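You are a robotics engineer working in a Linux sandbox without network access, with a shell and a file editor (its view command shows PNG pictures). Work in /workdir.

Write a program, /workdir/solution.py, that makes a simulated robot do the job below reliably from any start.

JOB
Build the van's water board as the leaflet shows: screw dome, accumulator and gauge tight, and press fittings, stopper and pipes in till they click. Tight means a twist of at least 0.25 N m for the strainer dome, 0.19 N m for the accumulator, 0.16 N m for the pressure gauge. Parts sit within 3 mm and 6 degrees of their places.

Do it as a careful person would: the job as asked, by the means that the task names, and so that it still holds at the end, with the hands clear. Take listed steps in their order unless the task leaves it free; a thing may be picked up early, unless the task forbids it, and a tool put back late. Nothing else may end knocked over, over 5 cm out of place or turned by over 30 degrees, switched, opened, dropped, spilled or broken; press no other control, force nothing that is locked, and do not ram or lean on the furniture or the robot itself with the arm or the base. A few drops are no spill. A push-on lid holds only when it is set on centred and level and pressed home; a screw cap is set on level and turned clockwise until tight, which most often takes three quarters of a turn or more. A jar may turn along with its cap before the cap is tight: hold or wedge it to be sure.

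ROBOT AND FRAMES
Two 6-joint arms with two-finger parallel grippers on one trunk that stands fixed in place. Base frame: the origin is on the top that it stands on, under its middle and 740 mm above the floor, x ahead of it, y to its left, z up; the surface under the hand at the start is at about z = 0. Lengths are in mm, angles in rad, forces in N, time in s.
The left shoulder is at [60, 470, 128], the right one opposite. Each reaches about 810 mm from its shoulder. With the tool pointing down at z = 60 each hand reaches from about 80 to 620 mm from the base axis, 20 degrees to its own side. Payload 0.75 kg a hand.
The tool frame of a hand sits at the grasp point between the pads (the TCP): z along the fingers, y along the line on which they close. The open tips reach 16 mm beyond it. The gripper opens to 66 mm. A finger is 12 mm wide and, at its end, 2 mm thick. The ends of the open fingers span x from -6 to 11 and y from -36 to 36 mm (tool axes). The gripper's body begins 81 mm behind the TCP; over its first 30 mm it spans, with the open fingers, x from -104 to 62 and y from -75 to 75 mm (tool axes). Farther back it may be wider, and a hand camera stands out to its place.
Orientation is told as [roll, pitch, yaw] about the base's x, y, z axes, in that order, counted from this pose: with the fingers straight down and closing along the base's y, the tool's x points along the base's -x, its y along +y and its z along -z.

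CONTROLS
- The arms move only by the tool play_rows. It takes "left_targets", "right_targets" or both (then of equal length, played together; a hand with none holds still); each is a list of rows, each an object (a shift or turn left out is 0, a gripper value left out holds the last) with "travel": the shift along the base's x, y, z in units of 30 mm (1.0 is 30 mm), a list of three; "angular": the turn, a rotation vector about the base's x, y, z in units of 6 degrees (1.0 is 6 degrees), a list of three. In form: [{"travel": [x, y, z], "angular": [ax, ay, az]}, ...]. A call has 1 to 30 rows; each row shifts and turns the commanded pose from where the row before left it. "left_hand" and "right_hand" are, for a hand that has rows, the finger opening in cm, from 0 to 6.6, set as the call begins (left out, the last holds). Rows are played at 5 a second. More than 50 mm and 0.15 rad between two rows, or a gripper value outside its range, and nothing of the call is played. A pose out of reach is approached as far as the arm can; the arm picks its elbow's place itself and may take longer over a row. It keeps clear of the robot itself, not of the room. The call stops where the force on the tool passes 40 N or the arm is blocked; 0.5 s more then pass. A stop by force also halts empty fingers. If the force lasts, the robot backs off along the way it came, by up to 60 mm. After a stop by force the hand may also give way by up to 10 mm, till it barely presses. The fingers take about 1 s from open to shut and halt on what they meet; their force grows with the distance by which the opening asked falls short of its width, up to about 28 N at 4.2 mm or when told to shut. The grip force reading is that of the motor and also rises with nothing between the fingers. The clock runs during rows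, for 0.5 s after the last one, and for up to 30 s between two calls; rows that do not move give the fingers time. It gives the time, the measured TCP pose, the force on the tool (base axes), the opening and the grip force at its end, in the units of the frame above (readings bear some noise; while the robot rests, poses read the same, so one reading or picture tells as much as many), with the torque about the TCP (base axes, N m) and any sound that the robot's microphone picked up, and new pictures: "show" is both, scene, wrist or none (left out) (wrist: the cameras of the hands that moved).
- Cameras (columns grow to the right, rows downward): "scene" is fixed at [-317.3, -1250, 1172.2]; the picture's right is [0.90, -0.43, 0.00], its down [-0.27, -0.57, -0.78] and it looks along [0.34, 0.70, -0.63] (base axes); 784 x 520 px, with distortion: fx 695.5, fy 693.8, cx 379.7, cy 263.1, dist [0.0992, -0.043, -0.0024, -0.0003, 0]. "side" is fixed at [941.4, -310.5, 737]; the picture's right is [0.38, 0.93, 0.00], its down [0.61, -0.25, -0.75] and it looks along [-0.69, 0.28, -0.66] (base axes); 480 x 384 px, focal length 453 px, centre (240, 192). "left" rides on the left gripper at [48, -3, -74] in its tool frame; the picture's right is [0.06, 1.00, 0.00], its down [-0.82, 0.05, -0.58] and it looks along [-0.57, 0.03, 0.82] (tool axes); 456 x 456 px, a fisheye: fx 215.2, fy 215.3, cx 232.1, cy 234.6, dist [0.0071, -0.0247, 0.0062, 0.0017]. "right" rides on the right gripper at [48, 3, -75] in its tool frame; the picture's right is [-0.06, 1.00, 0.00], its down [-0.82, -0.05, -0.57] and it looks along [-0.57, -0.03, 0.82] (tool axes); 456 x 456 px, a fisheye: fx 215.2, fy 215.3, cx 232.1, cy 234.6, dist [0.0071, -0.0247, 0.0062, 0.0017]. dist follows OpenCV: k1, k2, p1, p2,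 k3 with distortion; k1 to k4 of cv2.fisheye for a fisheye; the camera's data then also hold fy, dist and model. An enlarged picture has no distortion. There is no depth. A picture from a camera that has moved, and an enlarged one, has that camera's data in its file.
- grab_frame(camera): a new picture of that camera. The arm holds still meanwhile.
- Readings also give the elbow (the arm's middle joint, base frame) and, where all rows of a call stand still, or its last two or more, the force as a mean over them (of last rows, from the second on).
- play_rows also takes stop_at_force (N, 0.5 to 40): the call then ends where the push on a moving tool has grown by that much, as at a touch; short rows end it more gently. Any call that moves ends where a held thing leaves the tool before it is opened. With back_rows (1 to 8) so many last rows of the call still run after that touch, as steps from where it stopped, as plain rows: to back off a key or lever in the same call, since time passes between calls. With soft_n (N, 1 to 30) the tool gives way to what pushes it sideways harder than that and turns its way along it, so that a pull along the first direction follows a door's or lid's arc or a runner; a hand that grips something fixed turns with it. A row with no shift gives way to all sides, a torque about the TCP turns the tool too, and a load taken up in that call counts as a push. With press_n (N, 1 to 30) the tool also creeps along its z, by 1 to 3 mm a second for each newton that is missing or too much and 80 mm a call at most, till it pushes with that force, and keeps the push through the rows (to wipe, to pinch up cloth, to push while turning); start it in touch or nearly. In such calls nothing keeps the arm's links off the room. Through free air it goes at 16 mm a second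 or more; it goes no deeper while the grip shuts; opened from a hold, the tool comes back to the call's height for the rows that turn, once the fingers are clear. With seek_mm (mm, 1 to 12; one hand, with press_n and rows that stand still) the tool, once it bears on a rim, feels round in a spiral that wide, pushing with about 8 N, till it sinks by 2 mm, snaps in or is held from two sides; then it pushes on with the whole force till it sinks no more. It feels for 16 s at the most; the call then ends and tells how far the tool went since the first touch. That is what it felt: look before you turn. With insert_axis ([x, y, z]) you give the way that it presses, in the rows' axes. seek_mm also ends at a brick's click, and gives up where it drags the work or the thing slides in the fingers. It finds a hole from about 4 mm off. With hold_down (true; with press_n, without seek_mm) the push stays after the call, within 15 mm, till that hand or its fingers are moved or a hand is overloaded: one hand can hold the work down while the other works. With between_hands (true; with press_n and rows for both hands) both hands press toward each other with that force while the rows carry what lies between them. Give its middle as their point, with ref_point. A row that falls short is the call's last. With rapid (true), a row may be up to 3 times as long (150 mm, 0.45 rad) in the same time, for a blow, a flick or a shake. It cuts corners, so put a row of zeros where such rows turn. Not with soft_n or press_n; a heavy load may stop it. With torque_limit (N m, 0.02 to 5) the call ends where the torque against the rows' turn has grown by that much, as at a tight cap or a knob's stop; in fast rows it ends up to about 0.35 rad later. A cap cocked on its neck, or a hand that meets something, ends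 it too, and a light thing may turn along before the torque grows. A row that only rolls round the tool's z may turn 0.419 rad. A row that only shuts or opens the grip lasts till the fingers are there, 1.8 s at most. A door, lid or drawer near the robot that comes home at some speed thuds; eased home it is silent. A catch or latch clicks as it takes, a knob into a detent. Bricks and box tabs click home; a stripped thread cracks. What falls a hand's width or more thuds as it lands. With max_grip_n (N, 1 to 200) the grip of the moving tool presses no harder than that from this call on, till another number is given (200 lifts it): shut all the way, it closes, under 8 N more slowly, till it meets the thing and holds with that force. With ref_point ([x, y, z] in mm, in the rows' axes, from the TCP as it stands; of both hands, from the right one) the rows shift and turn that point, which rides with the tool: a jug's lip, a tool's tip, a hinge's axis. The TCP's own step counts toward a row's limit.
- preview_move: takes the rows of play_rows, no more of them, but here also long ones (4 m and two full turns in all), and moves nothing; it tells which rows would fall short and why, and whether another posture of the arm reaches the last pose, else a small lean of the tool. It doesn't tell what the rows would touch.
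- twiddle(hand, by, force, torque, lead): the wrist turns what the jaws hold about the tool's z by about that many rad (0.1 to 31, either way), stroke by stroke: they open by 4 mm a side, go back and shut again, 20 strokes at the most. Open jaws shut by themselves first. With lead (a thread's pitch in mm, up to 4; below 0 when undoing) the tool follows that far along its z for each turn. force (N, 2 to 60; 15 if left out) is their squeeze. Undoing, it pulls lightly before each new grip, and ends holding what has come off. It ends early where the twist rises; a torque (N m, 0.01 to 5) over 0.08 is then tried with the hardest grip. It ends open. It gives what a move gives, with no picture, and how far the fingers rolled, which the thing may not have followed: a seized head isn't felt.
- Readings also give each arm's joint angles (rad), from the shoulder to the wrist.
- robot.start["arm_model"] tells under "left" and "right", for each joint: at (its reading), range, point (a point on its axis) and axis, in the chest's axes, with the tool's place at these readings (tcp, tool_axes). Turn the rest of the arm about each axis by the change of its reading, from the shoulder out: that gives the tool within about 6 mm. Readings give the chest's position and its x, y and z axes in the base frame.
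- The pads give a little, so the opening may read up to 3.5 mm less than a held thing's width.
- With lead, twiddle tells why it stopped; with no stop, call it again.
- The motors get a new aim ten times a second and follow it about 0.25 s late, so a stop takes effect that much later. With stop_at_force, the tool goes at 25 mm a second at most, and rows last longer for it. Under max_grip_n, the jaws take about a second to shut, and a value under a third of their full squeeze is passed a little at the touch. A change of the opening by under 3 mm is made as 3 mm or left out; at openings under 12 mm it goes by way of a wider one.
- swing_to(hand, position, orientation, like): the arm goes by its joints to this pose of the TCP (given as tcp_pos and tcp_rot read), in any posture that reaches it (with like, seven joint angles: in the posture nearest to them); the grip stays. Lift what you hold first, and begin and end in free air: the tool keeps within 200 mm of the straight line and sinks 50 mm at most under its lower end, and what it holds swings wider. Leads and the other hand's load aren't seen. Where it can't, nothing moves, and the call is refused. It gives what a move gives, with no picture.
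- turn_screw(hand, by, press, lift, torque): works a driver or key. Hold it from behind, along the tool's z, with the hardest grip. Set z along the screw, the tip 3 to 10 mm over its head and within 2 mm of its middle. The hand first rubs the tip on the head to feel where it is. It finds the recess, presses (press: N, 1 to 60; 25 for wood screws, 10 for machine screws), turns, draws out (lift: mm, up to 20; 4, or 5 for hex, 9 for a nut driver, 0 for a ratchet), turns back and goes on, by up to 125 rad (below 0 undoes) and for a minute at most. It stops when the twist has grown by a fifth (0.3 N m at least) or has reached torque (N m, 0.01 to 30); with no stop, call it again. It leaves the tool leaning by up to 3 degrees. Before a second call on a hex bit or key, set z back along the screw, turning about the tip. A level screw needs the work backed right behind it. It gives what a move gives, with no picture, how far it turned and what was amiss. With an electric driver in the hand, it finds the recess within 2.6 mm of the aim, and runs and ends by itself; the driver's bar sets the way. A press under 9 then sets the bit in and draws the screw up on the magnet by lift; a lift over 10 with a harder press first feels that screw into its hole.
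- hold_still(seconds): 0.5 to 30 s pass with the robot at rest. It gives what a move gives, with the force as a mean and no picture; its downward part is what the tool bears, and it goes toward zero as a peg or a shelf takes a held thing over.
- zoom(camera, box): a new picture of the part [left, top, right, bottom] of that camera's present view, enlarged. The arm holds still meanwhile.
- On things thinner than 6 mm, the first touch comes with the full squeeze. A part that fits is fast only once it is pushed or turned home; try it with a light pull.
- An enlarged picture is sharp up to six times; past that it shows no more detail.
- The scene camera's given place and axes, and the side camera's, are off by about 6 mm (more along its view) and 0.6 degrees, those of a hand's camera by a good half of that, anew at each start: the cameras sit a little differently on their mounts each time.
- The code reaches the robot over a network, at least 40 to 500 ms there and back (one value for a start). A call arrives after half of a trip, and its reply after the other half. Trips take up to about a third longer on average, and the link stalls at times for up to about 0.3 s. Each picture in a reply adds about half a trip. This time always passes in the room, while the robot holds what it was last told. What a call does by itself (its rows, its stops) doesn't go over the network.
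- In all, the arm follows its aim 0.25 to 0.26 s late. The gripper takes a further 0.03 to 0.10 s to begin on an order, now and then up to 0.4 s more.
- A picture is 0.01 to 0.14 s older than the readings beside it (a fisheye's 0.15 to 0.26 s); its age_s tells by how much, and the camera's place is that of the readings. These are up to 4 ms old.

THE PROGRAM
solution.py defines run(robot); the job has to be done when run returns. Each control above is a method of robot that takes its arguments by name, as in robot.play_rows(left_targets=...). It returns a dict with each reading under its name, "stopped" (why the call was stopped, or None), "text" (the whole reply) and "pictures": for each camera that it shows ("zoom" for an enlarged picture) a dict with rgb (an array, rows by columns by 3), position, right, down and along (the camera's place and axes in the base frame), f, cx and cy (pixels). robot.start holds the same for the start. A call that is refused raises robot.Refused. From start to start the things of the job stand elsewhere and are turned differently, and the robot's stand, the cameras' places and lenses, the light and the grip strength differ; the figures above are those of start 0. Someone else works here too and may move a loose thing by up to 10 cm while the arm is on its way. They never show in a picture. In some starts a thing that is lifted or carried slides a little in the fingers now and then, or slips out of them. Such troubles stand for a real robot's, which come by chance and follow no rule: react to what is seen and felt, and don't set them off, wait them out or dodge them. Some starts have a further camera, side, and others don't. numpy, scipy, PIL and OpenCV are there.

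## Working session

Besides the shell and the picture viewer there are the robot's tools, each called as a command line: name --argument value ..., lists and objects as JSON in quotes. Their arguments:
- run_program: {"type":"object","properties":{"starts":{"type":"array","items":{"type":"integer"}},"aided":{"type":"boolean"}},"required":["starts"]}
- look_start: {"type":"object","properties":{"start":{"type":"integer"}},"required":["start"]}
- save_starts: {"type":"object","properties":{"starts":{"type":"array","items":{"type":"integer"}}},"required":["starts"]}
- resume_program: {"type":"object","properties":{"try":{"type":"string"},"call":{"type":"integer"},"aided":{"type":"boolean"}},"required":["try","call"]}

Start 0 reads:
t: 0.0
left_tcp_pos: [340.5, 93.4, 251.3]
left_tcp_rot: [0.017, 0.014, -0.006]
left_wrist_force: [-0.3, -0.7, 0.5]
left_torque: [0.03, 0.02, -0.03]
left_grip_width: 65.9
left_grasp_force: 0.0
left_joint angles: [0.93, 0.452, 0.0, 0.853, 0.002, 1.859, 0.925]
left_elbow: [170.0, 321.9, 372.2]
right_tcp_pos: [310.4, -168.2, 229.3]
right_tcp_rot: [-0.018, 0.014, 0.005]
right_wrist_force: [0.4, -0.6, 0.2]
right_torque: [0.02, 0.02, 0.04]
right_grip_width: 65.9
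right_grasp_force: 0.0
right_joint angles: [0.878, 0.127, 0.0, 1.407, 0.0, 1.63, 0.873]
right_elbow: [122.0, -395.0, 418.0]
chest position: [-0.1, 0.0, 128.1]
chest axes: [[1.0, -0.0002, 0.0], [0.0002, 1.0, 0.0], [0.0, 0.0, 1.0]]
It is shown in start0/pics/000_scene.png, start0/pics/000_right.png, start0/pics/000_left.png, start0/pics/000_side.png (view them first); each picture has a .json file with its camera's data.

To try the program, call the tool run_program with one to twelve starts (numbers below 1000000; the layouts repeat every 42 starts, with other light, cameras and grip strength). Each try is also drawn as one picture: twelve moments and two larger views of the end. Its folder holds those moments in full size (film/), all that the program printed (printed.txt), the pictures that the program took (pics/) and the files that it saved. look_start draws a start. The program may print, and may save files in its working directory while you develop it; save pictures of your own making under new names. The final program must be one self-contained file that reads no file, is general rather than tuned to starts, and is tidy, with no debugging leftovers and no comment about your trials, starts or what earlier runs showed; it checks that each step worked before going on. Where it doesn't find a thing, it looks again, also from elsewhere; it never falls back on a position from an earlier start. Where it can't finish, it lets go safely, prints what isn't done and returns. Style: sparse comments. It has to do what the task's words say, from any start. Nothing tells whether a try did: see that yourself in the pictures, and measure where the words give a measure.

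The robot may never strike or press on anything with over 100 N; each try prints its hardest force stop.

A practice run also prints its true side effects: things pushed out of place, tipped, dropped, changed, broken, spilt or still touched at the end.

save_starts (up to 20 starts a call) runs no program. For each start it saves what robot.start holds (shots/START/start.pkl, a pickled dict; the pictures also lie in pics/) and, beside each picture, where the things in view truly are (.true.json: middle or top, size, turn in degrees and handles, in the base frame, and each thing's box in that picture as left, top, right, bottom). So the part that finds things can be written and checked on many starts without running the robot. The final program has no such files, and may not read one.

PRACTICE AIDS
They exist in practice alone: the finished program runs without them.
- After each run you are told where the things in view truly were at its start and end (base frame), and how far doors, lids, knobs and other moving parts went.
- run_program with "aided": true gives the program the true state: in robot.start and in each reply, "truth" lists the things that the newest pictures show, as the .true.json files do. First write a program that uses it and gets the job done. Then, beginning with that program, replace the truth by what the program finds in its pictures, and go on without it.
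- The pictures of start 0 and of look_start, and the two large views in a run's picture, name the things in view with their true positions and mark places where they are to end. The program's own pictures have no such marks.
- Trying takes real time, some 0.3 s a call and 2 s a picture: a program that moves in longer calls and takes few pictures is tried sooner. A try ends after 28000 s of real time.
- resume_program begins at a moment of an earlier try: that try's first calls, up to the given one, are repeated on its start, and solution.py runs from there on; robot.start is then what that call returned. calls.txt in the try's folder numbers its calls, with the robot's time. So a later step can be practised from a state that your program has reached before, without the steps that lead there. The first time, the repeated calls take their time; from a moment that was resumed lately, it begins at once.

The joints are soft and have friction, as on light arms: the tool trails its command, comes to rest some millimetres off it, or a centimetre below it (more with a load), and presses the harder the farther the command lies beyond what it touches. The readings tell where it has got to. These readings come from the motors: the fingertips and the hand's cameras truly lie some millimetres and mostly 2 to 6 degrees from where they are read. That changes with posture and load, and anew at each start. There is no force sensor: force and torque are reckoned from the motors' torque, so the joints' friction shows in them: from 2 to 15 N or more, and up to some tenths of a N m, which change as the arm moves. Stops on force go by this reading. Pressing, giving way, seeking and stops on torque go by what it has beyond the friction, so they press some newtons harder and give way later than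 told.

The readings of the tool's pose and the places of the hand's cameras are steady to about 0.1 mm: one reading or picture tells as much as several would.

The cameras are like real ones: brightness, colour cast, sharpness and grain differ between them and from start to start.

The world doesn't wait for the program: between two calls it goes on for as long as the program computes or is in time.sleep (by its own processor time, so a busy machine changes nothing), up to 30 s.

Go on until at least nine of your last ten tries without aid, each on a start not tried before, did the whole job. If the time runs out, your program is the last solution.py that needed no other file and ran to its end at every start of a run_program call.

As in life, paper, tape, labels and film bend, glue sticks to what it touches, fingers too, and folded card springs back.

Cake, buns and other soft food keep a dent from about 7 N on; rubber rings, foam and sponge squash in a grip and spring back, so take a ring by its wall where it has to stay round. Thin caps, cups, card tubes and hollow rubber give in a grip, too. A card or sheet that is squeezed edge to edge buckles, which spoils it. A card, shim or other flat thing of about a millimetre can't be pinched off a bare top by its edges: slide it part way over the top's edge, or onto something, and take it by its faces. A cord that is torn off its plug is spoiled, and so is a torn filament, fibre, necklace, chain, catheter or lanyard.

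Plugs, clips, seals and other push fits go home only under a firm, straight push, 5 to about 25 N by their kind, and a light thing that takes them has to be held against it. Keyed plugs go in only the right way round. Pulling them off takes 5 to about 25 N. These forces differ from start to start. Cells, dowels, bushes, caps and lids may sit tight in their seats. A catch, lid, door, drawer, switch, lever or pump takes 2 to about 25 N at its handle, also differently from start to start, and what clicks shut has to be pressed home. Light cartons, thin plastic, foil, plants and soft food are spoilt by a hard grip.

```bash
cd /workdir; ls -laR . | head -50; cat start0/pics/*.json; nproc; free -g; python3 -V
```

```text
.:
total 16
drwxr-xr-x  4 agent agent 4096 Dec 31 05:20 .
drwxr-xr-x 22 root  root  4096 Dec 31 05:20 ..
drwxr-xr-x  2 agent agent 4096 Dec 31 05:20 pics
drwxr-xr-x  3 agent agent 4096 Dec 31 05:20 start0

./pics:
total 8
drwxr-xr-x 2 agent agent 4096 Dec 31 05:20 .
drwxr-xr-x 4 agent agent 4096 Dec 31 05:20 ..

./start0:
total 12
drwxr-xr-x 3 agent agent 4096 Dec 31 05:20 .
drwxr-xr-x 4 agent agent 4096 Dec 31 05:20 ..
drwxr-xr-x 2 agent agent 4096 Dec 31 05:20 pics

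./start0/pics:
total 1540
drwxr-xr-x 2 agent agent   4096 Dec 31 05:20 .
drwxr-xr-x 3 agent agent   4096 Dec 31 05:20 ..
-rw-r--r-- 1 agent agent    267 Jan  1  1970 000_left.json
-rw-r--r-- 1 agent agent 284444 Jan  1  1970 000_left.png
-rw-r--r-- 1 agent agent    272 Jan  1  1970 000_right.json
-rw-r--r-- 1 agent agent 264777 Jan  1  1970 000_right.png
-rw-r--r-- 1 agent agent    278 Jan  1  1970 000_scene.json
-rw-r--r-- 1 agent agent 686637 Jan  1  1970 000_scene.png
-rw-r--r-- 1 agent agent    192 Jan  1  1970 000_side.json
-rw-r--r-- 1 agent agent 308912 Jan  1  1970 000_side.png
{"position": [293.6, 89.7, 326.9], "right": [-0.054, 0.9984, 0.017], "down": [0.8248, 0.035, 0.5643], "along": [0.5628, 0.0445, -0.8254], "f": 215.2, "cx": 232.1, "cy": 234.6, "fy": 215.3, "dist": [0.0071, -0.0247, 0.0062, 0.0017], "model": "fisheye", "age_s": 0.199}{"position": [263.1, -164.4, 303.7], "right": [0.054, 0.9983, -0.0188], "down": [0.8252, -0.0341, 0.5638], "along": [0.5622, -0.046, -0.8257], "f": 215.2, "cx": 232.1, "cy": 234.6, "fy": 215.3, "dist": [0.0071, -0.0247, 0.0062, 0.0017], "model": "fisheye", "age_s": 0.165}{"position": [-317.3, -1250.0, 1172.2], "right": [0.9017, -0.4324, 0.0], "down": [-0.2717, -0.5666, -0.7779], "along": [0.3363, 0.7014, -0.6284], "f": 695.5, "cx": 379.7, "cy": 263.1, "fy": 693.8, "dist": [0.0992, -0.043, -0.0024, -0.0003, 0], "model": "radial", "age_s": 0.057}{"position": [941.4, -310.5, 737.0], "right": [0.3774, 0.926, 0.0], "down": [0.614, -0.2503, -0.7486], "along": [-0.6932, 0.2825, -0.663], "f": 452.9, "cx": 240.0, "cy": 192.0, "age_s": 0.053}2
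               total        used        free      shared  buff/cache   available
Mem:               3           0           3           0           0           3
Swap:              0           0           0
Python 3.13.15
```

View /workdir/start0/pics/000_scene.png

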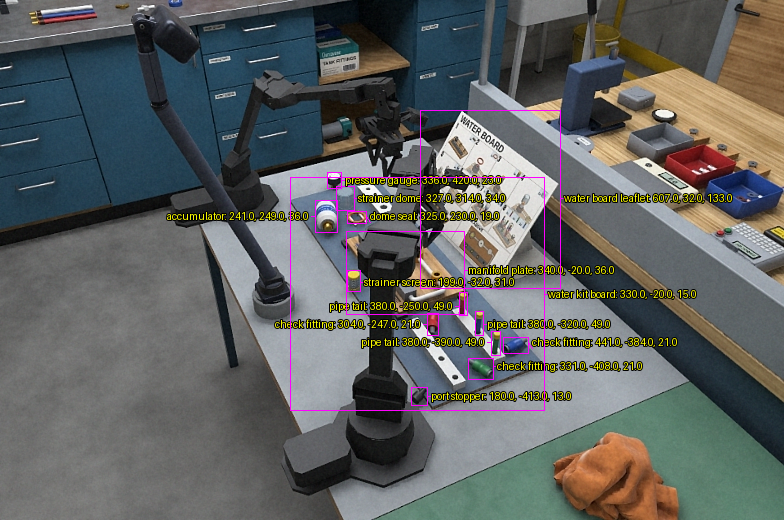

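View /workdir/start0/pics/000_right.png

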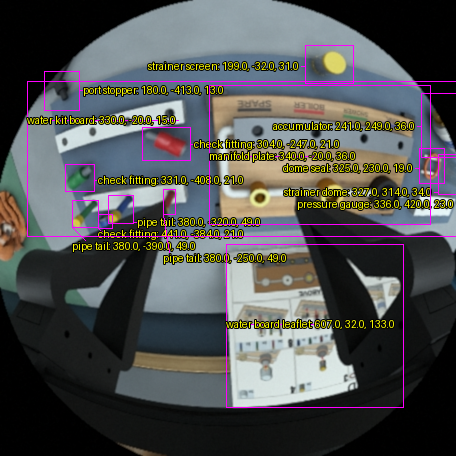

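View /workdir/start0/pics/000_left.png

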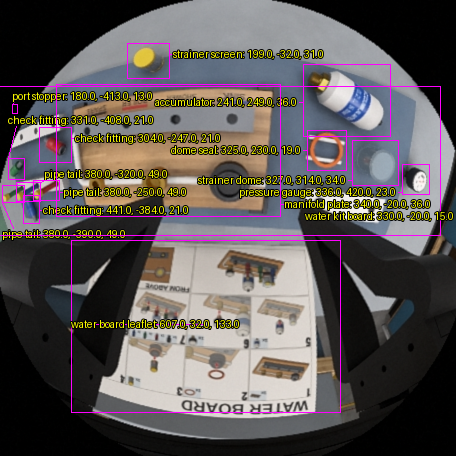

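View /workdir/start0/pics/000_side.png

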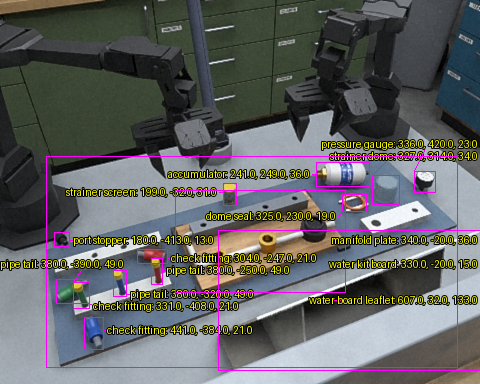

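save_starts --starts '[0,1,2,3,4,5,6,7,8,9,10,11,12,13,14,15,16,17,18,19]'

```text
shots/0: start.pkl, pics/000_scene.true.json, pics/000_right.true.json, pics/000_left.true.json, pics/000_side.true.json
shots/1: start.pkl, pics/000_scene.true.json, pics/000_right.true.json, pics/000_left.true.json, pics/000_side.true.json
shots/2: start.pkl, pics/000_scene.true.json, pics/000_right.true.json, pics/000_left.true.json, pics/000_side.true.json
shots/3: start.pkl, pics/000_scene.true.json, pics/000_right.true.json, pics/000_left.true.json, pics/000_side.true.json
shots/4: start.pkl, pics/000_scene.true.json, pics/000_right.true.json, pics/000_left.true.json, pics/000_side.true.json
shots/5: start.pkl, pics/000_scene.true.json, pics/000_right.true.json, pics/000_left.true.json, pics/000_side.true.json
shots/6: start.pkl, pics/000_scene.true.json, pics/000_right.true.json, pics/000_left.true.json, pics/000_side.true.json
shots/7: start.pkl, pics/000_scene.true.json, pics/000_right.true.json, pics/000_left.true.json, pics/000_side.true.json
shots/8: start.pkl, pics/000_scene.true.json, pics/000_right.true.json, pics/000_left.true.json, pics/000_side.true.json
shots/9: start.pkl, pics/000_scene.true.json, pics/000_right.true.json, pics/000_left.true.json, pics/000_side.true.json
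shots/10: start.pkl, pics/000_scene.true.json, pics/000_right.true.json, pics/000_left.true.json, pics/000_side.true.json
shots/11: start.pkl, pics/000_scene.true.json, pics/000_right.true.json, pics/000_left.true.json, pics/000_side.true.json
shots/12: start.pkl, pics/000_scene.true.json, pics/000_right.true.json, pics/000_left.true.json, pics/000_side.true.json
shots/13: start.pkl, pics/000_scene.true.json, pics/000_right.true.json, pics/000_left.true.json, pics/000_side.true.json
shots/14: start.pkl, pics/000_scene.true.json, pics/000_right.true.json, pics/000_left.true.json, pics/000_side.true.json
shots/15: start.pkl, pics/000_scene.true.json, pics/000_right.true.json, pics/000_left.true.json, pics/000_side.true.json
shots/16: start.pkl, pics/000_scene.true.json, pics/000_right.true.json, pics/000_left.true.json, pics/000_side.true.json
shots/17: start.pkl, pics/000_scene.true.json, pics/000_right.true.json, pics/000_left.true.json, pics/000_side.true.json
shots/18: start.pkl, pics/000_scene.true.json, pics/000_right.true.json, pics/000_left.true.json, pics/000_side.true.json
shots/19: start.pkl, pics/000_scene.true.json, pics/000_right.true.json, pics/000_left.true.json, pics/000_side.true.json
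```

```bash
cd /workdir; ls shots/0/pics; cat shots/0/pics/000_scene.true.json; echo; python3 -c "
import pickle,pprint
d=pickle.load(open('shots/0/start.pkl','rb'))
for k,v in d.items():
    if k=='pictures':
        for c,p in v.items(): print(c,{a:(b if a!='rgb' else b.shape) for a,b in p.items()})
    else: print(k, pprint.pformat(v,width=200))
"; pip list 2>/dev/null; which gcc g++ cc
```

```text
000_left.json
000_left.png
000_left.true.json
000_right.json
000_right.png
000_right.true.json
000_scene.json
000_scene.png
000_scene.true.json
000_side.json
000_side.png
000_side.true.json
{"time_s": 0.0, "things": [{"name": "dome seal", "centre": [325.0, 230.0, 19.0], "size": [54.0, 54.0, 4.0], "yaw": -90.0, "tilt": 0, "foot_top_z": [17.0, 21.0], "box": [347, 211, 366, 223]}, {"name": "strainer screen", "centre": [199.0, -32.0, 31.0], "size": [30.0, 30.0, 44.0], "yaw": 141.0, "tilt": 0, "foot_top_z": [9.0, 53.0], "box": [347, 270, 360, 291]}, {"name": "strainer dome", "centre": [327.0, 314.0, 34.0], "size": [52.0, 52.0, 50.0], "yaw": -34.0, "tilt": 0, "foot_top_z": [9.0, 59.0], "box": [336, 186, 354, 210]}, {"name": "accumulator", "centre": [241.0, 249.0, 36.0], "size": [56.0, 56.0, 129.0], "yaw": -14.0, "tilt": 92, "foot_top_z": [-3.0, 75.0], "box": [315, 200, 337, 232]}, {"name": "pressure gauge", "centre": [336.0, 420.0, 23.0], "size": [42.0, 42.0, 46.0], "yaw": -108.0, "tilt": 0, "foot_top_z": [0.0, 46.0], "box": [327, 172, 341, 188]}, {"name": "check fitting", "centre": [441.0, -384.0, 21.0], "size": [24.0, 24.0, 60.0], "yaw": -84.0, "tilt": 90, "foot_top_z": [4.0, 38.0], "box": [503, 337, 528, 353]}, {"name": "pipe tail", "centre": [380.0, -320.0, 49.0], "size": [15.0, 15.0, 80.0], "yaw": -90.0, "tilt": 0, "foot_top_z": [9.0, 89.0], "box": [475, 311, 483, 335]}, {"name":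 "check fitting", "centre": [331.0, -408.0, 21.0], "size": [24.0, 24.0, 60.0], "yaw": -161.0, "tilt": 90, "foot_top_z": [4.0, 38.0], "box": [468, 358, 493, 379]}, {"name": "pipe tail", "centre": [380.0, -390.0, 49.0], "size": [15.0, 15.0, 80.0], "yaw": -90.0, "tilt": 0, "foot_top_z": [9.0, 89.0], "box": [491, 331, 500, 355]}, {"name": "check fitting", "centre": [304.0, -247.0, 21.0], "size": [24.0, 24.0, 60.0], "yaw": 148.0, "tilt": 90, "foot_top_z": [5.0, 37.0], "box": [427, 313, 438, 335]}, {"name": "pipe tail", "centre": [380.0, -250.0, 49.0], "size": [15.0, 15.0, 80.0], "yaw": -90.0, "tilt": 0, "foot_top_z": [9.0, 89.0], "box": [459, 292, 467, 315]}, {"name": "port stopper", "centre": [180.0, -413.0, 13.0], "size": [22.0, 22.0, 36.0], "yaw": 103.0, "tilt": 99, "foot_top_z": [-5.0, 31.0], "box": [411, 387, 427, 405]}, {"name": "manifold plate", "centre": [340.0, -20.0, 36.0], "size": [320.0, 180.0, 53.0], "yaw": -90.0, "tilt": 0, "foot_top_z": [9.0, 62.0], "box": [346, 231, 464, 314]}, {"name": "water kit board", "centre": [330.0, -20.0, 15.0], "size": [860.0, 280.0, 29.0], "yaw": -90.0, "tilt": 0, "foot_top_z": [0.0, 29.0], "box": [290, 177, 544, 410]}, {"name": "water board leaflet", "centre": [607.0, 32.0, 133.0], "size": [420.0, 193.0, 265.0], "yaw": -89.0, "tilt": 0, "foot_top_z": [0.0, 265.0], "box": [420, 110, 560, 288]}]}
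stopped None
text ('t: 0.0\n'
 'left_tcp_pos: [340.5, 93.4, 251.3]\n'
 'left_tcp_rot: [0.017, 0.014, -0.006]\n'
 'left_wrist_force: [-0.3, -0.7, 0.5]\n'
 'left_torque: [0.03, 0.02, -0.03]\n'
 'left_grip_width: 65.9\n'
 'left_grasp_force: 0.0\n'
 'left_joint angles: [0.93, 0.452, 0.0, 0.853, 0.002, 1.859, 0.925]\n'
 'left_elbow: [170.0, 321.9, 372.2]\n'
 'right_tcp_pos: [310.4, -168.2, 229.3]\n'
 'right_tcp_rot: [-0.018, 0.014, 0.005]\n'
 'right_wrist_force: [0.4, -0.6, 0.2]\n'
 'right_torque: [0.02, 0.02, 0.04]\n'
 'right_grip_width: 65.9\n'
 'right_grasp_force: 0.0\n'
 'right_joint angles: [0.878, 0.127, 0.0, 1.407, 0.0, 1.63, 0.873]\n'
 'right_elbow: [122.0, -395.0, 418.0]\n'
 'chest position: [-0.1, 0.0, 128.1]\n'
 'chest axes: [[1.0, -0.0002, 0.0], [0.0002, 1.0, 0.0], [0.0, 0.0, 1.0]]')
t 0.0
left_tcp_pos [340.5, 93.4, 251.3]
left_tcp_rot [0.017, 0.014, -0.006]
left_wrist_force [-0.3, -0.7, 0.5]
left_torque [0.03, 0.02, -0.03]
left_grip_width 65.9
left_grasp_force 0.0
left_joint angles [0.93, 0.452, 0.0, 0.853, 0.002, 1.859, 0.925]
left_elbow [170.0, 321.9, 372.2]
right_tcp_pos [310.4, -168.2, 229.3]
right_tcp_rot [-0.018, 0.014, 0.005]
right_wrist_force [0.4, -0.6, 0.2]
right_torque [0.02, 0.02, 0.04]
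right_grip_width 65.9
right_grasp_force 0.0
right_joint angles [0.878, 0.127, 0.0, 1.407, 0.0, 1.63, 0.873]
right_elbow [122.0, -395.0, 418.0]
chest position [-0.1, 0.0, 128.1]
chest axes [[1.0, -0.0002, 0.0], [0.0002, 1.0, 0.0], [0.0, 0.0, 1.0]]
scene {'position': array([ -317.3, -1250. ,  1172.2]), 'right': array([ 0.9017, -0.4324,  0.    ]), 'down': array([-0.2717, -0.5666, -0.7779]), 'along': array([ 0.3363,  0.7014, -0.6284]), 'f': 695.5, 'cx': 379.7, 'cy': 263.1, 'fy': 693.8, 'dist': array([ 0.0992, -0.043 , -0.0024, -0.0003,  0.    ]), 'model': 'radial', 'age_s': 0.057, 'rgb': (520, 784, 3)}
right {'position': array([ 263.1, -164.4,  303.7]), 'right': array([ 0.054 ,  0.9983, -0.0188]), 'down': array([ 0.8252, -0.0341,  0.5638]), 'along': array([ 0.5622, -0.046 , -0.8257]), 'f': 215.2, 'cx': 232.1, 'cy': 234.6, 'fy': 215.3, 'dist': array([ 0.0071, -0.0247,  0.0062,  0.0017]), 'model': 'fisheye', 'age_s': 0.165, 'rgb': (456, 456, 3)}
left {'position': array([293.6,  89.7, 326.9]), 'right': array([-0.054 ,  0.9984,  0.017 ]), 'down': array([0.8248, 0.035 , 0.5643]), 'along': array([ 0.5628,  0.0445, -0.8254]), 'f': 215.2, 'cx': 232.1, 'cy': 234.6, 'fy': 215.3, 'dist': array([ 0.0071, -0.0247,  0.0062,  0.0017]), 'model': 'fisheye', 'age_s': 0.199, 'rgb': (456, 456, 3)}
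side {'position': array([ 941.4, -310.5,  737. ]), 'right': array([0.3774, 0.926 , 0.    ]), 'down': array([ 0.614 , -0.2503, -0.7486]), 'along': array([-0.6932,  0.2825, -0.663 ]), 'f': 452.9, 'cx': 240.0, 'cy': 192.0, 'age_s': 0.053, 'rgb': (384, 480, 3)}
arm_model {'left': {'at': [0.93061, 0.45169, 0.0, 0.85277, 0.00105, 1.85947, 0.92415],
          'axis': [[0.0, 0.0, -1.0], [0.802, 0.5973, 0.0], [0.0, 0.0, 0.0], [0.802, 0.5973, 0.0], [-0.5763, 0.7737, -0.2633], [0.8021, 0.5971, -0.0009], [0.0141, -0.0173, 0.9998]],
          'point': [[60.0, 470.0, -48.0], [60.0, 470.0, 0.0], [60.0, 470.0, 0.0], [170.2, 322.0, 244.0], [285.5, 167.3, 296.6], [343.1, 89.9, 323.0], [341.6, 91.7, 218.2]],
          'range': [[-3.05433, 3.05433], [-1.81514, 1.22173], [0.0, 0.0], [0.03491, 3.10669], [-3.05433, 3.05433], [-1.8326, 2.19911], [-3.05433, 3.05433]],
          'slides': [False, False, False, False, False, False, False],
          'tcp': [340.4, 93.4, 123.3],
          'tool_axes': [[-0.9999, 0.0058, 0.0134], [0.006, 0.9998, 0.0172], [-0.0133, 0.0173, -0.9998]]},
 'right': {'at': [0.8779, 0.12689, 0.0, 1.40726, 0.00052, 1.63049, 0.87197],
           'axis': [[0.0, 0.0, 1.0], [-0.7695, 0.6387, 0.0], [0.0, 0.0, 0.0], [-0.7695, 0.6387, 0.0], [0.6383, 0.7689, 0.0367], [-0.7695, 0.6387, 0.0004], [-0.015, -0.0174, -0.9997]],
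           'point': [[60.0, -470.0, -48.0], [60.0, -470.0, 0.0], [60.0, -470.0, 0.0], [122.0, -395.3, 290.1], [249.6, -241.5, 297.4], [313.5, -164.6, 301.1], [311.9, -166.5, 196.4]],
           'range': [[-3.05433, 3.05433], [-1.81514, 1.22173], [0.0, 0.0], [0.03491, 3.10669], [-3.05433, 3.05433], [-1.8326, 2.19911], [-3.05433, 3.05433]],
           'slides': [False, False, False, False, False, False, False],
           'tcp': [310.5, -168.1, 101.4],
           'tool_axes': [[-0.9999, -0.0051, 0.0143], [-0.0053, 0.9998, -0.0173], [-0.0142, -0.0174, -0.9997]]}}which: no gcc in (/usr/local/sbin:/usr/local/bin:/usr/sbin:/usr/bin:/sbin:/bin)
which: no g++ in (/usr/local/sbin:/usr/local/bin:/usr/sbin:/usr/bin:/sbin:/bin)
which: no cc in (/usr/local/sbin:/usr/local/bin:/usr/sbin:/usr/bin:/sbin:/bin)
```

save_starts --starts '[20,21,22,23,24,25,26,27,28,29,30,31,32,33,34,35,36,37,38,39]'

```text
shots/20: start.pkl, pics/000_scene.true.json, pics/000_right.true.json, pics/000_left.true.json, pics/000_side.true.json
shots/21: start.pkl, pics/000_scene.true.json, pics/000_right.true.json, pics/000_left.true.json, pics/000_side.true.json
shots/22: start.pkl, pics/000_scene.true.json, pics/000_right.true.json, pics/000_left.true.json, pics/000_side.true.json
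shots/23: start.pkl, pics/000_scene.true.json, pics/000_right.true.json, pics/000_left.true.json, pics/000_side.true.json
shots/24: start.pkl, pics/000_scene.true.json, pics/000_right.true.json, pics/000_left.true.json, pics/000_side.true.json
shots/25: start.pkl, pics/000_scene.true.json, pics/000_right.true.json, pics/000_left.true.json, pics/000_side.true.json
shots/26: start.pkl, pics/000_scene.true.json, pics/000_right.true.json, pics/000_left.true.json, pics/000_side.true.json
shots/27: start.pkl, pics/000_scene.true.json, pics/000_right.true.json, pics/000_left.true.json, pics/000_side.true.json
shots/28: start.pkl, pics/000_scene.true.json, pics/000_right.true.json, pics/000_left.true.json, pics/000_side.true.json
shots/29: start.pkl, pics/000_scene.true.json, pics/000_right.true.json, pics/000_left.true.json, pics/000_side.true.json
shots/30: start.pkl, pics/000_scene.true.json, pics/000_right.true.json, pics/000_left.true.json, pics/000_side.true.json
shots/31: start.pkl, pics/000_scene.true.json, pics/000_right.true.json, pics/000_left.true.json, pics/000_side.true.json
shots/32: start.pkl, pics/000_scene.true.json, pics/000_right.true.json, pics/000_left.true.json, pics/000_side.true.json
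shots/33: start.pkl, pics/000_scene.true.json, pics/000_right.true.json, pics/000_left.true.json, pics/000_side.true.json
shots/34: start.pkl, pics/000_scene.true.json, pics/000_right.true.json, pics/000_left.true.json, pics/000_side.true.json
shots/35: start.pkl, pics/000_scene.true.json, pics/000_right.true.json, pics/000_left.true.json, pics/000_side.true.json
shots/36: start.pkl, pics/000_scene.true.json, pics/000_right.true.json, pics/000_left.true.json, pics/000_side.true.json
shots/37: start.pkl, pics/000_scene.true.json, pics/000_right.true.json, pics/000_left.true.json, pics/000_side.true.json
shots/38: start.pkl, pics/000_scene.true.json, pics/000_right.true.json, pics/000_left.true.json, pics/000_side.true.json
shots/39: start.pkl, pics/000_scene.true.json, pics/000_right.true.json, pics/000_left.true.json, pics/000_side.true.json
```

save_starts --starts '[40,41,42,43,84]'

```text
shots/40: start.pkl, pics/000_scene.true.json, pics/000_right.true.json, pics/000_left.true.json, pics/000_side.true.json
shots/41: start.pkl, pics/000_scene.true.json, pics/000_right.true.json, pics/000_left.true.json, pics/000_side.true.json
shots/42: start.pkl, pics/000_scene.true.json, pics/000_right.true.json, pics/000_left.true.json, pics/000_side.true.json
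shots/43: start.pkl, pics/000_scene.true.json, pics/000_right.true.json, pics/000_left.true.json, pics/000_side.true.json
shots/84: start.pkl, pics/000_scene.true.json, pics/000_right.true.json, pics/000_left.true.json, pics/000_side.true.json
```

```bash
cd /workdir; mkdir -p tmp; python3 -c "
import numpy, scipy, cv2, PIL; print(numpy.__version__, scipy.__version__, cv2.__version__, PIL.__version__)
import pkgutil; print(sorted(m.name for m in pkgutil.iter_modules() if 'site-packages' in str(m.module_finder)))
"
python3 -c "
import json,glob
for s in list(range(44))+[84]:
    try: d=json.load(open(f'shots/{s}/pics/000_scene.true.json'))
    except: continue
    if s<8 or s>41:
        print('---',s)
        for t in d['things']: print('  ',t['name'],t['centre'],t['size'],t['yaw'],t['tilt'],t['foot_top_z'], {k:v for k,v in t.items() if k not in ('name','centre','size','yaw','tilt','foot_top_z','box')})
"
python3 -c "
from PIL import Image
W=Image.new('RGB',(480*4,384*3))
for i in range(12):
    W.paste(Image.open(f'shots/{i}/pics/000_side.png'),(480*(i%4),384*(i//4)))
W.save('tmp/sides.png')
"
```

```text
2.3.5 1.16.1 4.12.0 12.3.0
['OpenGL', 'PIL', 'absl', 'etils', 'fsspec', 'glfw', 'importlib_resources', 'mujoco', 'numpy', 'scipy', 'typing_extensions', 'zipp']
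--- 0
   dome seal [325.0, 230.0, 19.0] [54.0, 54.0, 4.0] -90.0 0 [17.0, 21.0] {}
   strainer screen [199.0, -32.0, 31.0] [30.0, 30.0, 44.0] 141.0 0 [9.0, 53.0] {}
   strainer dome [327.0, 314.0, 34.0] [52.0, 52.0, 50.0] -34.0 0 [9.0, 59.0] {}
   accumulator [241.0, 249.0, 36.0] [56.0, 56.0, 129.0] -14.0 92 [-3.0, 75.0] {}
   pressure gauge [336.0, 420.0, 23.0] [42.0, 42.0, 46.0] -108.0 0 [0.0, 46.0] {}
   check fitting [441.0, -384.0, 21.0] [24.0, 24.0, 60.0] -84.0 90 [4.0, 38.0] {}
   pipe tail [380.0, -320.0, 49.0] [15.0, 15.0, 80.0] -90.0 0 [9.0, 89.0] {}
   check fitting [331.0, -408.0, 21.0] [24.0, 24.0, 60.0] -161.0 90 [4.0, 38.0] {}
   pipe tail [380.0, -390.0, 49.0] [15.0, 15.0, 80.0] -90.0 0 [9.0, 89.0] {}
   check fitting [304.0, -247.0, 21.0] [24.0, 24.0, 60.0] 148.0 90 [5.0, 37.0] {}
   pipe tail [380.0, -250.0, 49.0] [15.0, 15.0, 80.0] -90.0 0 [9.0, 89.0] {}
   port stopper [180.0, -413.0, 13.0] [22.0, 22.0, 36.0] 103.0 99 [-5.0, 31.0] {}
   manifold plate [340.0, -20.0, 36.0] [320.0, 180.0, 53.0] -90.0 0 [9.0, 62.0] {}
   water kit board [330.0, -20.0, 15.0] [860.0, 280.0, 29.0] -90.0 0 [0.0, 29.0] {}
   water board leaflet [607.0, 32.0, 133.0] [420.0, 193.0, 265.0] -89.0 0 [0.0, 265.0] {}
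--- 1
   dome seal [325.0, 230.0, 19.0] [54.0, 54.0, 4.0] -90.0 0 [17.0, 21.0] {}
   strainer screen [370.0, 396.0, 31.0] [30.0, 30.0, 44.0] 47.0 0 [9.0, 53.0] {}
   strainer dome [233.0, 340.0, 34.0] [52.0, 52.0, 50.0] 141.0 0 [9.0, 59.0] {}
   accumulator [506.0, 236.0, 27.0] [56.0, 56.0, 129.0] -29.0 91 [-8.0, 63.0] {}
   pressure gauge [465.0, 365.0, 32.0] [42.0, 42.0, 46.0] -46.0 0 [9.0, 55.0] {}
   check fitting [388.0, -441.0, 21.0] [24.0, 24.0, 60.0] 29.0 90 [6.0, 35.0] {}
   pipe tail [380.0, -320.0, 49.0] [15.0, 15.0, 80.0] -90.0 0 [9.0, 89.0] {}
   check fitting [326.0, -395.0, 21.0] [24.0, 24.0, 60.0] 71.0 90 [5.0, 37.0] {}
   pipe tail [380.0, -390.0, 49.0] [15.0, 15.0, 80.0] -90.0 0 [9.0, 89.0] {}
   check fitting [343.0, -349.0, 21.0] [24.0, 24.0, 60.0] 36.0 90 [9.0, 33.0] {}
   pipe tail [380.0, -250.0, 49.0] [15.0, 15.0, 80.0] -90.0 0 [9.0, 89.0] {}
   port stopper [207.0, -130.0, 20.0] [22.0, 22.0, 36.0] 128.0 90 [8.0, 32.0] {}
   manifold plate [340.0, -20.0, 36.0] [320.0, 180.0, 53.0] -90.0 0 [9.0, 62.0] {}
   water kit board [330.0, -20.0, 15.0] [860.0, 280.0, 29.0] -90.0 0 [0.0, 29.0] {}
   water board leaflet [605.0, -21.0, 133.0] [420.0, 193.0, 265.0] -90.0 0 [0.0, 265.0] {}
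--- 2
   dome seal [325.0, 230.0, 19.0] [54.0, 54.0, 4.0] -90.0 0 [17.0, 21.0] {}
   strainer screen [264.0, 388.0, 31.0] [30.0, 30.0, 44.0] 53.0 0 [9.0, 53.0] {}
   strainer dome [386.0, 419.0, 32.0] [52.0, 52.0, 50.0] 130.0 20 [-4.0, 69.0] {}
   accumulator [246.0, 243.0, 36.0] [56.0, 56.0, 129.0] 66.0 92 [-3.0, 75.0] {}
   pressure gauge [455.0, 290.0, 32.0] [42.0, 42.0, 46.0] 142.0 0 [9.0, 55.0] {}
   check fitting [300.0, -241.0, 21.0] [24.0, 24.0, 60.0] 160.0 90 [9.0, 33.0] {}
   pipe tail [380.0, -320.0, 49.0] [15.0, 15.0, 80.0] -90.0 0 [9.0, 89.0] {}
   check fitting [440.0, -393.0, 21.0] [24.0, 24.0, 60.0] 113.0 90 [8.0, 34.0] {}
   pipe tail [380.0, -390.0, 49.0] [15.0, 15.0, 80.0] -90.0 0 [9.0, 89.0] {}
   check fitting [342.0, -343.0, 21.0] [24.0, 24.0, 60.0] -41.0 90 [6.0, 35.0] {}
   pipe tail [380.0, -250.0, 49.0] [15.0, 15.0, 80.0] -90.0 0 [9.0, 89.0] {}
   port stopper [205.0, -170.0, 20.0] [22.0, 22.0, 36.0] 39.0 90 [5.0, 35.0] {}
   manifold plate [340.0, -20.0, 36.0] [320.0, 180.0, 53.0] -90.0 0 [9.0, 62.0] {}
   water kit board [330.0, -20.0, 15.0] [860.0, 280.0, 29.0] -90.0 0 [0.0, 29.0] {}
   water board leaflet [605.0, -24.0, 133.0] [420.0, 193.0, 265.0] -92.0 0 [0.0, 265.0] {}
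--- 3
   dome seal [325.0, 230.0, 19.0] [54.0, 54.0, 4.0] -90.0 0 [17.0, 21.0] {}
   strainer screen [200.0, 215.0, 31.0] [30.0, 30.0, 44.0] -77.0 0 [9.0, 53.0] {}
   strainer dome [252.0, 377.0, 34.0] [52.0, 52.0, 50.0] 95.0 0 [9.0, 59.0] {}
   accumulator [410.0, 230.0, 81.0] [56.0, 56.0, 129.0] -90.0 0 [16.0, 145.0] {}
   pressure gauge [478.0, 318.0, 23.0] [42.0, 42.0, 46.0] -34.0 0 [0.0, 46.0] {}
   check fitting [316.0, -341.0, 21.0] [24.0, 24.0, 60.0] 73.0 90 [5.0, 37.0] {}
   pipe tail [380.0, -320.0, 49.0] [15.0, 15.0, 80.0] -90.0 0 [9.0, 89.0] {}
   check fitting [303.0, -232.0, 21.0] [24.0, 24.0, 60.0] 24.0 90 [9.0, 33.0] {}
   pipe tail [380.0, -390.0, 49.0] [15.0, 15.0, 80.0] -90.0 0 [9.0, 89.0] {}
   check fitting [241.0, -443.0, 21.0] [24.0, 24.0, 60.0] 18.0 90 [8.0, 34.0] {}
   pipe tail [380.0, -250.0, 49.0] [15.0, 15.0, 80.0] -90.0 0 [9.0, 89.0] {}
   port stopper [223.0, -396.0, 20.0] [22.0, 22.0, 36.0] 64.0 90 [5.0, 35.0] {}
   manifold plate [340.0, -20.0, 36.0] [320.0, 180.0, 53.0] -90.0 0 [9.0, 62.0] {}
   water kit board [330.0, -20.0, 15.0] [860.0, 280.0, 29.0] -90.0 0 [0.0, 29.0] {}
   water board leaflet [593.0, -90.0, 133.0] [420.0, 193.0, 265.0] -91.0 0 [0.0, 265.0] {}
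--- 4
   dome seal [325.0, 230.0, 19.0] [54.0, 54.0, 4.0] -90.0 0 [17.0, 21.0] {}
   strainer screen [217.0, 201.0, 31.0] [30.0, 30.0, 44.0] -56.0 0 [9.0, 53.0] {}
   strainer dome [230.0, 335.0, 34.0] [52.0, 52.0, 50.0] 104.0 0 [9.0, 59.0] {}
   accumulator [410.0, 230.0, 81.0] [56.0, 56.0, 129.0] -90.0 0 [16.0, 145.0] {}
   pressure gauge [306.0, 353.0, 32.0] [42.0, 42.0, 46.0] 135.0 0 [9.0, 55.0] {}
   check fitting [398.0, -464.0, 14.0] [24.0, 24.0, 60.0] -18.0 94 [-3.0, 31.0] {}
   pipe tail [380.0, -320.0, 49.0] [15.0, 15.0, 80.0] -90.0 0 [9.0, 89.0] {}
   check fitting [422.0, -385.0, 21.0] [24.0, 24.0, 60.0] -33.0 90 [4.0, 38.0] {}
   pipe tail [380.0, -390.0, 49.0] [15.0, 15.0, 80.0] -90.0 0 [9.0, 89.0] {}
   check fitting [309.0, -307.0, 21.0] [24.0, 24.0, 60.0] -28.0 90 [8.0, 34.0] {}
   pipe tail [380.0, -250.0, 49.0] [15.0, 15.0, 80.0] -90.0 0 [9.0, 89.0] {}
   port stopper [291.0, -224.0, 20.0] [22.0, 22.0, 36.0] 180.0 90 [7.0, 33.0] {}
   manifold plate [340.0, -20.0, 36.0] [320.0, 180.0, 53.0] -90.0 0 [9.0, 62.0] {}
   water kit board [330.0, -20.0, 15.0] [860.0, 280.0, 29.0] -90.0 0 [0.0, 29.0] {}
   water board leaflet [607.0, 38.0, 133.0] [420.0, 193.0, 265.0] -89.0 0 [0.0, 265.0] {}
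--- 5
   dome seal [325.0, 230.0, 19.0] [54.0, 54.0, 4.0] -90.0 0 [17.0, 21.0] {}
   strainer screen [492.0, 399.0, 15.0] [30.0, 30.0, 44.0] 90.0 90 [-6.0, 36.0] {}
   strainer dome [202.0, 363.0, 34.0] [52.0, 52.0, 50.0] -20.0 0 [9.0, 59.0] {}
   accumulator [292.0, 324.0, 36.0] [56.0, 56.0, 129.0] -106.0 92 [-3.0, 75.0] {}
   pressure gauge [452.0, 290.0, 32.0] [42.0, 42.0, 46.0] 88.0 0 [9.0, 55.0] {}
   check fitting [439.0, -243.0, 21.0] [24.0, 24.0, 60.0] 137.0 90 [9.0, 34.0] {}
   pipe tail [380.0, -320.0, 49.0] [15.0, 15.0, 80.0] -90.0 0 [9.0, 89.0] {}
   check fitting [303.0, -364.0, 21.0] [24.0, 24.0, 60.0] -11.0 90 [7.0, 35.0] {}
   pipe tail [380.0, -390.0, 49.0] [15.0, 15.0, 80.0] -90.0 0 [9.0, 89.0] {}
   check fitting [439.0, -407.0, 21.0] [24.0, 24.0, 60.0] -177.0 90 [5.0, 38.0] {}
   pipe tail [380.0, -250.0, 49.0] [15.0, 15.0, 80.0] -90.0 0 [9.0, 89.0] {}
   port stopper [195.0, -277.0, 20.0] [22.0, 22.0, 36.0] 46.0 90 [5.0, 35.0] {}
   manifold plate [340.0, -20.0, 36.0] [320.0, 180.0, 53.0] -90.0 0 [9.0, 62.0] {}
   water kit board [330.0, -20.0, 15.0] [860.0, 280.0, 29.0] -90.0 0 [0.0, 29.0] {}
   water board leaflet [610.0, 5.0, 133.0] [420.0, 193.0, 265.0] -90.0 0 [0.0, 265.0] {}
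--- 6
   dome seal [325.0, 230.0, 19.0] [54.0, 54.0, 4.0] -90.0 0 [17.0, 21.0] {}
   strainer screen [499.0, 348.0, 15.0] [30.0, 30.0, 44.0] 87.0 90 [-3.0, 32.0] {}
   strainer dome [313.0, 315.0, 34.0] [52.0, 52.0, 50.0] 111.0 0 [9.0, 59.0] {}
   accumulator [100.0, 250.0, 27.0] [56.0, 56.0, 129.0] -47.0 92 [-12.0, 66.0] {}
   pressure gauge [469.0, 258.0, 32.0] [42.0, 42.0, 46.0] -83.0 0 [9.0, 55.0] {}
   check fitting [440.0, -433.0, 21.0] [24.0, 24.0, 60.0] 154.0 90 [8.0, 34.0] {}
   pipe tail [380.0, -320.0, 49.0] [15.0, 15.0, 80.0] -90.0 0 [9.0, 89.0] {}
   check fitting [202.0, -284.0, 21.0] [24.0, 24.0, 60.0] 72.0 90 [6.0, 36.0] {}
   pipe tail [380.0, -390.0, 49.0] [15.0, 15.0, 80.0] -90.0 0 [9.0, 89.0] {}
   check fitting [258.0, -448.0, 21.0] [24.0, 24.0, 60.0] 73.0 90 [6.0, 35.0] {}
   pipe tail [380.0, -250.0, 49.0] [15.0, 15.0, 80.0] -90.0 0 [9.0, 89.0] {}
   port stopper [415.0, -368.0, 20.0] [22.0, 22.0, 36.0] 107.0 90 [6.0, 33.0] {}
   manifold plate [340.0, -20.0, 36.0] [320.0, 180.0, 53.0] -90.0 0 [9.0, 62.0] {}
   water kit board [330.0, -20.0, 15.0] [860.0, 280.0, 29.0] -90.0 0 [0.0, 29.0] {}
   water board leaflet [592.0, 6.0, 133.0] [420.0, 193.0, 265.0] -89.0 0 [0.0, 265.0] {}
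--- 7
   dome seal [325.0, 230.0, 19.0] [54.0, 54.0, 4.0] -90.0 0 [17.0, 21.0] {}
   strainer screen [367.0, 397.0, 31.0] [30.0, 30.0, 44.0] -41.0 0 [9.0, 53.0] {}
   strainer dome [293.0, 373.0, 34.0] [52.0, 52.0, 50.0] -42.0 0 [9.0, 59.0] {}
   accumulator [557.0, 302.0, 27.0] [56.0, 56.0, 129.0] 134.0 92 [-12.0, 66.0] {}
   pressure gauge [191.0, 316.0, 32.0] [42.0, 42.0, 46.0] 22.0 0 [9.0, 55.0] {}
   check fitting [431.0, -286.0, 21.0] [24.0, 24.0, 60.0] 98.0 90 [5.0, 37.0] {}
   pipe tail [380.0, -320.0, 49.0] [15.0, 15.0, 80.0] -90.0 0 [9.0, 89.0] {}
   check fitting [225.0, -150.0, 21.0] [24.0, 24.0, 60.0] 0.0 90 [5.0, 37.0] {}
   pipe tail [380.0, -390.0, 49.0] [15.0, 15.0, 80.0] -90.0 0 [9.0, 89.0] {}
   check fitting [341.0, -439.0, 21.0] [24.0, 24.0, 60.0] 149.0 90 [6.0, 36.0] {}
   pipe tail [380.0, -250.0, 49.0] [15.0, 15.0, 80.0] -90.0 0 [9.0, 89.0] {}
   port stopper [345.0, -336.0, 20.0] [22.0, 22.0, 36.0] 175.0 90 [8.0, 32.0] {}
   manifold plate [340.0, -20.0, 36.0] [320.0, 180.0, 53.0] -90.0 0 [9.0, 62.0] {}
   water kit board [330.0, -20.0, 15.0] [860.0, 280.0, 29.0] -90.0 0 [0.0, 29.0] {}
   water board leaflet [601.0, -31.0, 133.0] [420.0, 193.0, 265.0] -92.0 0 [0.0, 265.0] {}
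--- 42
   dome seal [325.0, 230.0, 19.0] [54.0, 54.0, 4.0] -90.0 0 [17.0, 21.0] {}
   strainer screen [199.0, -32.0, 31.0] [30.0, 30.0, 44.0] 141.0 0 [9.0, 53.0] {}
   strainer dome [327.0, 314.0, 34.0] [52.0, 52.0, 50.0] -34.0 0 [9.0, 59.0] {}
   accumulator [241.0, 249.0, 36.0] [56.0, 56.0, 129.0] -14.0 92 [-3.0, 75.0] {}
   pressure gauge [336.0, 420.0, 23.0] [42.0, 42.0, 46.0] -108.0 0 [0.0, 46.0] {}
   check fitting [441.0, -384.0, 21.0] [24.0, 24.0, 60.0] -84.0 90 [4.0, 38.0] {}
   pipe tail [380.0, -320.0, 49.0] [15.0, 15.0, 80.0] -90.0 0 [9.0, 89.0] {}
   check fitting [331.0, -408.0, 21.0] [24.0, 24.0, 60.0] -161.0 90 [4.0, 38.0] {}
   pipe tail [380.0, -390.0, 49.0] [15.0, 15.0, 80.0] -90.0 0 [9.0, 89.0] {}
   check fitting [304.0, -247.0, 21.0] [24.0, 24.0, 60.0] 148.0 90 [5.0, 37.0] {}
   pipe tail [380.0, -250.0, 49.0] [15.0, 15.0, 80.0] -90.0 0 [9.0, 89.0] {}
   port stopper [180.0, -413.0, 13.0] [22.0, 22.0, 36.0] 103.0 99 [-5.0, 31.0] {}
   manifold plate [340.0, -20.0, 36.0] [320.0, 180.0, 53.0] -90.0 0 [9.0, 62.0] {}
   water kit board [330.0, -20.0, 15.0] [860.0, 280.0, 29.0] -90.0 0 [0.0, 29.0] {}
   water board leaflet [607.0, 32.0, 133.0] [420.0, 193.0, 265.0] -89.0 0 [0.0, 265.0] {}
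--- 43
   dome seal [325.0, 230.0, 19.0] [54.0, 54.0, 4.0] -90.0 0 [17.0, 21.0] {}
   strainer screen [370.0, 396.0, 31.0] [30.0, 30.0, 44.0] 47.0 0 [9.0, 53.0] {}
   strainer dome [233.0, 340.0, 34.0] [52.0, 52.0, 50.0] 141.0 0 [9.0, 59.0] {}
   accumulator [506.0, 236.0, 27.0] [56.0, 56.0, 129.0] -29.0 91 [-8.0, 63.0] {}
   pressure gauge [465.0, 365.0, 32.0] [42.0, 42.0, 46.0] -46.0 0 [9.0, 55.0] {}
   check fitting [388.0, -441.0, 21.0] [24.0, 24.0, 60.0] 29.0 90 [6.0, 35.0] {}
   pipe tail [380.0, -320.0, 49.0] [15.0, 15.0, 80.0] -90.0 0 [9.0, 89.0] {}
   check fitting [326.0, -395.0, 21.0] [24.0, 24.0, 60.0] 71.0 90 [5.0, 37.0] {}
   pipe tail [380.0, -390.0, 49.0] [15.0, 15.0, 80.0] -90.0 0 [9.0, 89.0] {}
   check fitting [343.0, -349.0, 21.0] [24.0, 24.0, 60.0] 36.0 90 [9.0, 33.0] {}
   pipe tail [380.0, -250.0, 49.0] [15.0, 15.0, 80.0] -90.0 0 [9.0, 89.0] {}
   port stopper [207.0, -130.0, 20.0] [22.0, 22.0, 36.0] 128.0 90 [8.0, 32.0] {}
   manifold plate [340.0, -20.0, 36.0] [320.0, 180.0, 53.0] -90.0 0 [9.0, 62.0] {}
   water kit board [330.0, -20.0, 15.0] [860.0, 280.0, 29.0] -90.0 0 [0.0, 29.0] {}
   water board leaflet [605.0, -21.0, 133.0] [420.0, 193.0, 265.0] -90.0 0 [0.0, 265.0] {}
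--- 84
   dome seal [325.0, 230.0, 19.0] [54.0, 54.0, 4.0] -90.0 0 [17.0, 21.0] {}
   strainer screen [199.0, -32.0, 31.0] [30.0, 30.0, 44.0] 141.0 0 [9.0, 53.0] {}
   strainer dome [327.0, 314.0, 34.0] [52.0, 52.0, 50.0] -34.0 0 [9.0, 59.0] {}
   accumulator [241.0, 249.0, 36.0] [56.0, 56.0, 129.0] -14.0 92 [-3.0, 75.0] {}
   pressure gauge [336.0, 420.0, 23.0] [42.0, 42.0, 46.0] -108.0 0 [0.0, 46.0] {}
   check fitting [441.0, -384.0, 21.0] [24.0, 24.0, 60.0] -84.0 90 [4.0, 38.0] {}
   pipe tail [380.0, -320.0, 49.0] [15.0, 15.0, 80.0] -90.0 0 [9.0, 89.0] {}
   check fitting [331.0, -408.0, 21.0] [24.0, 24.0, 60.0] -161.0 90 [4.0, 38.0] {}
   pipe tail [380.0, -390.0, 49.0] [15.0, 15.0, 80.0] -90.0 0 [9.0, 89.0] {}
   check fitting [304.0, -247.0, 21.0] [24.0, 24.0, 60.0] 148.0 90 [5.0, 37.0] {}
   pipe tail [380.0, -250.0, 49.0] [15.0, 15.0, 80.0] -90.0 0 [9.0, 89.0] {}
   port stopper [180.0, -413.0, 13.0] [22.0, 22.0, 36.0] 103.0 99 [-5.0, 31.0] {}
   manifold plate [340.0, -20.0, 36.0] [320.0, 180.0, 53.0] -90.0 0 [9.0, 62.0] {}
   water kit board [330.0, -20.0, 15.0] [860.0, 280.0, 29.0] -90.0 0 [0.0, 29.0] {}
   water board leaflet [607.0, 32.0, 133.0] [420.0, 193.0, 265.0] -89.0 0 [0.0, 265.0] {}
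```

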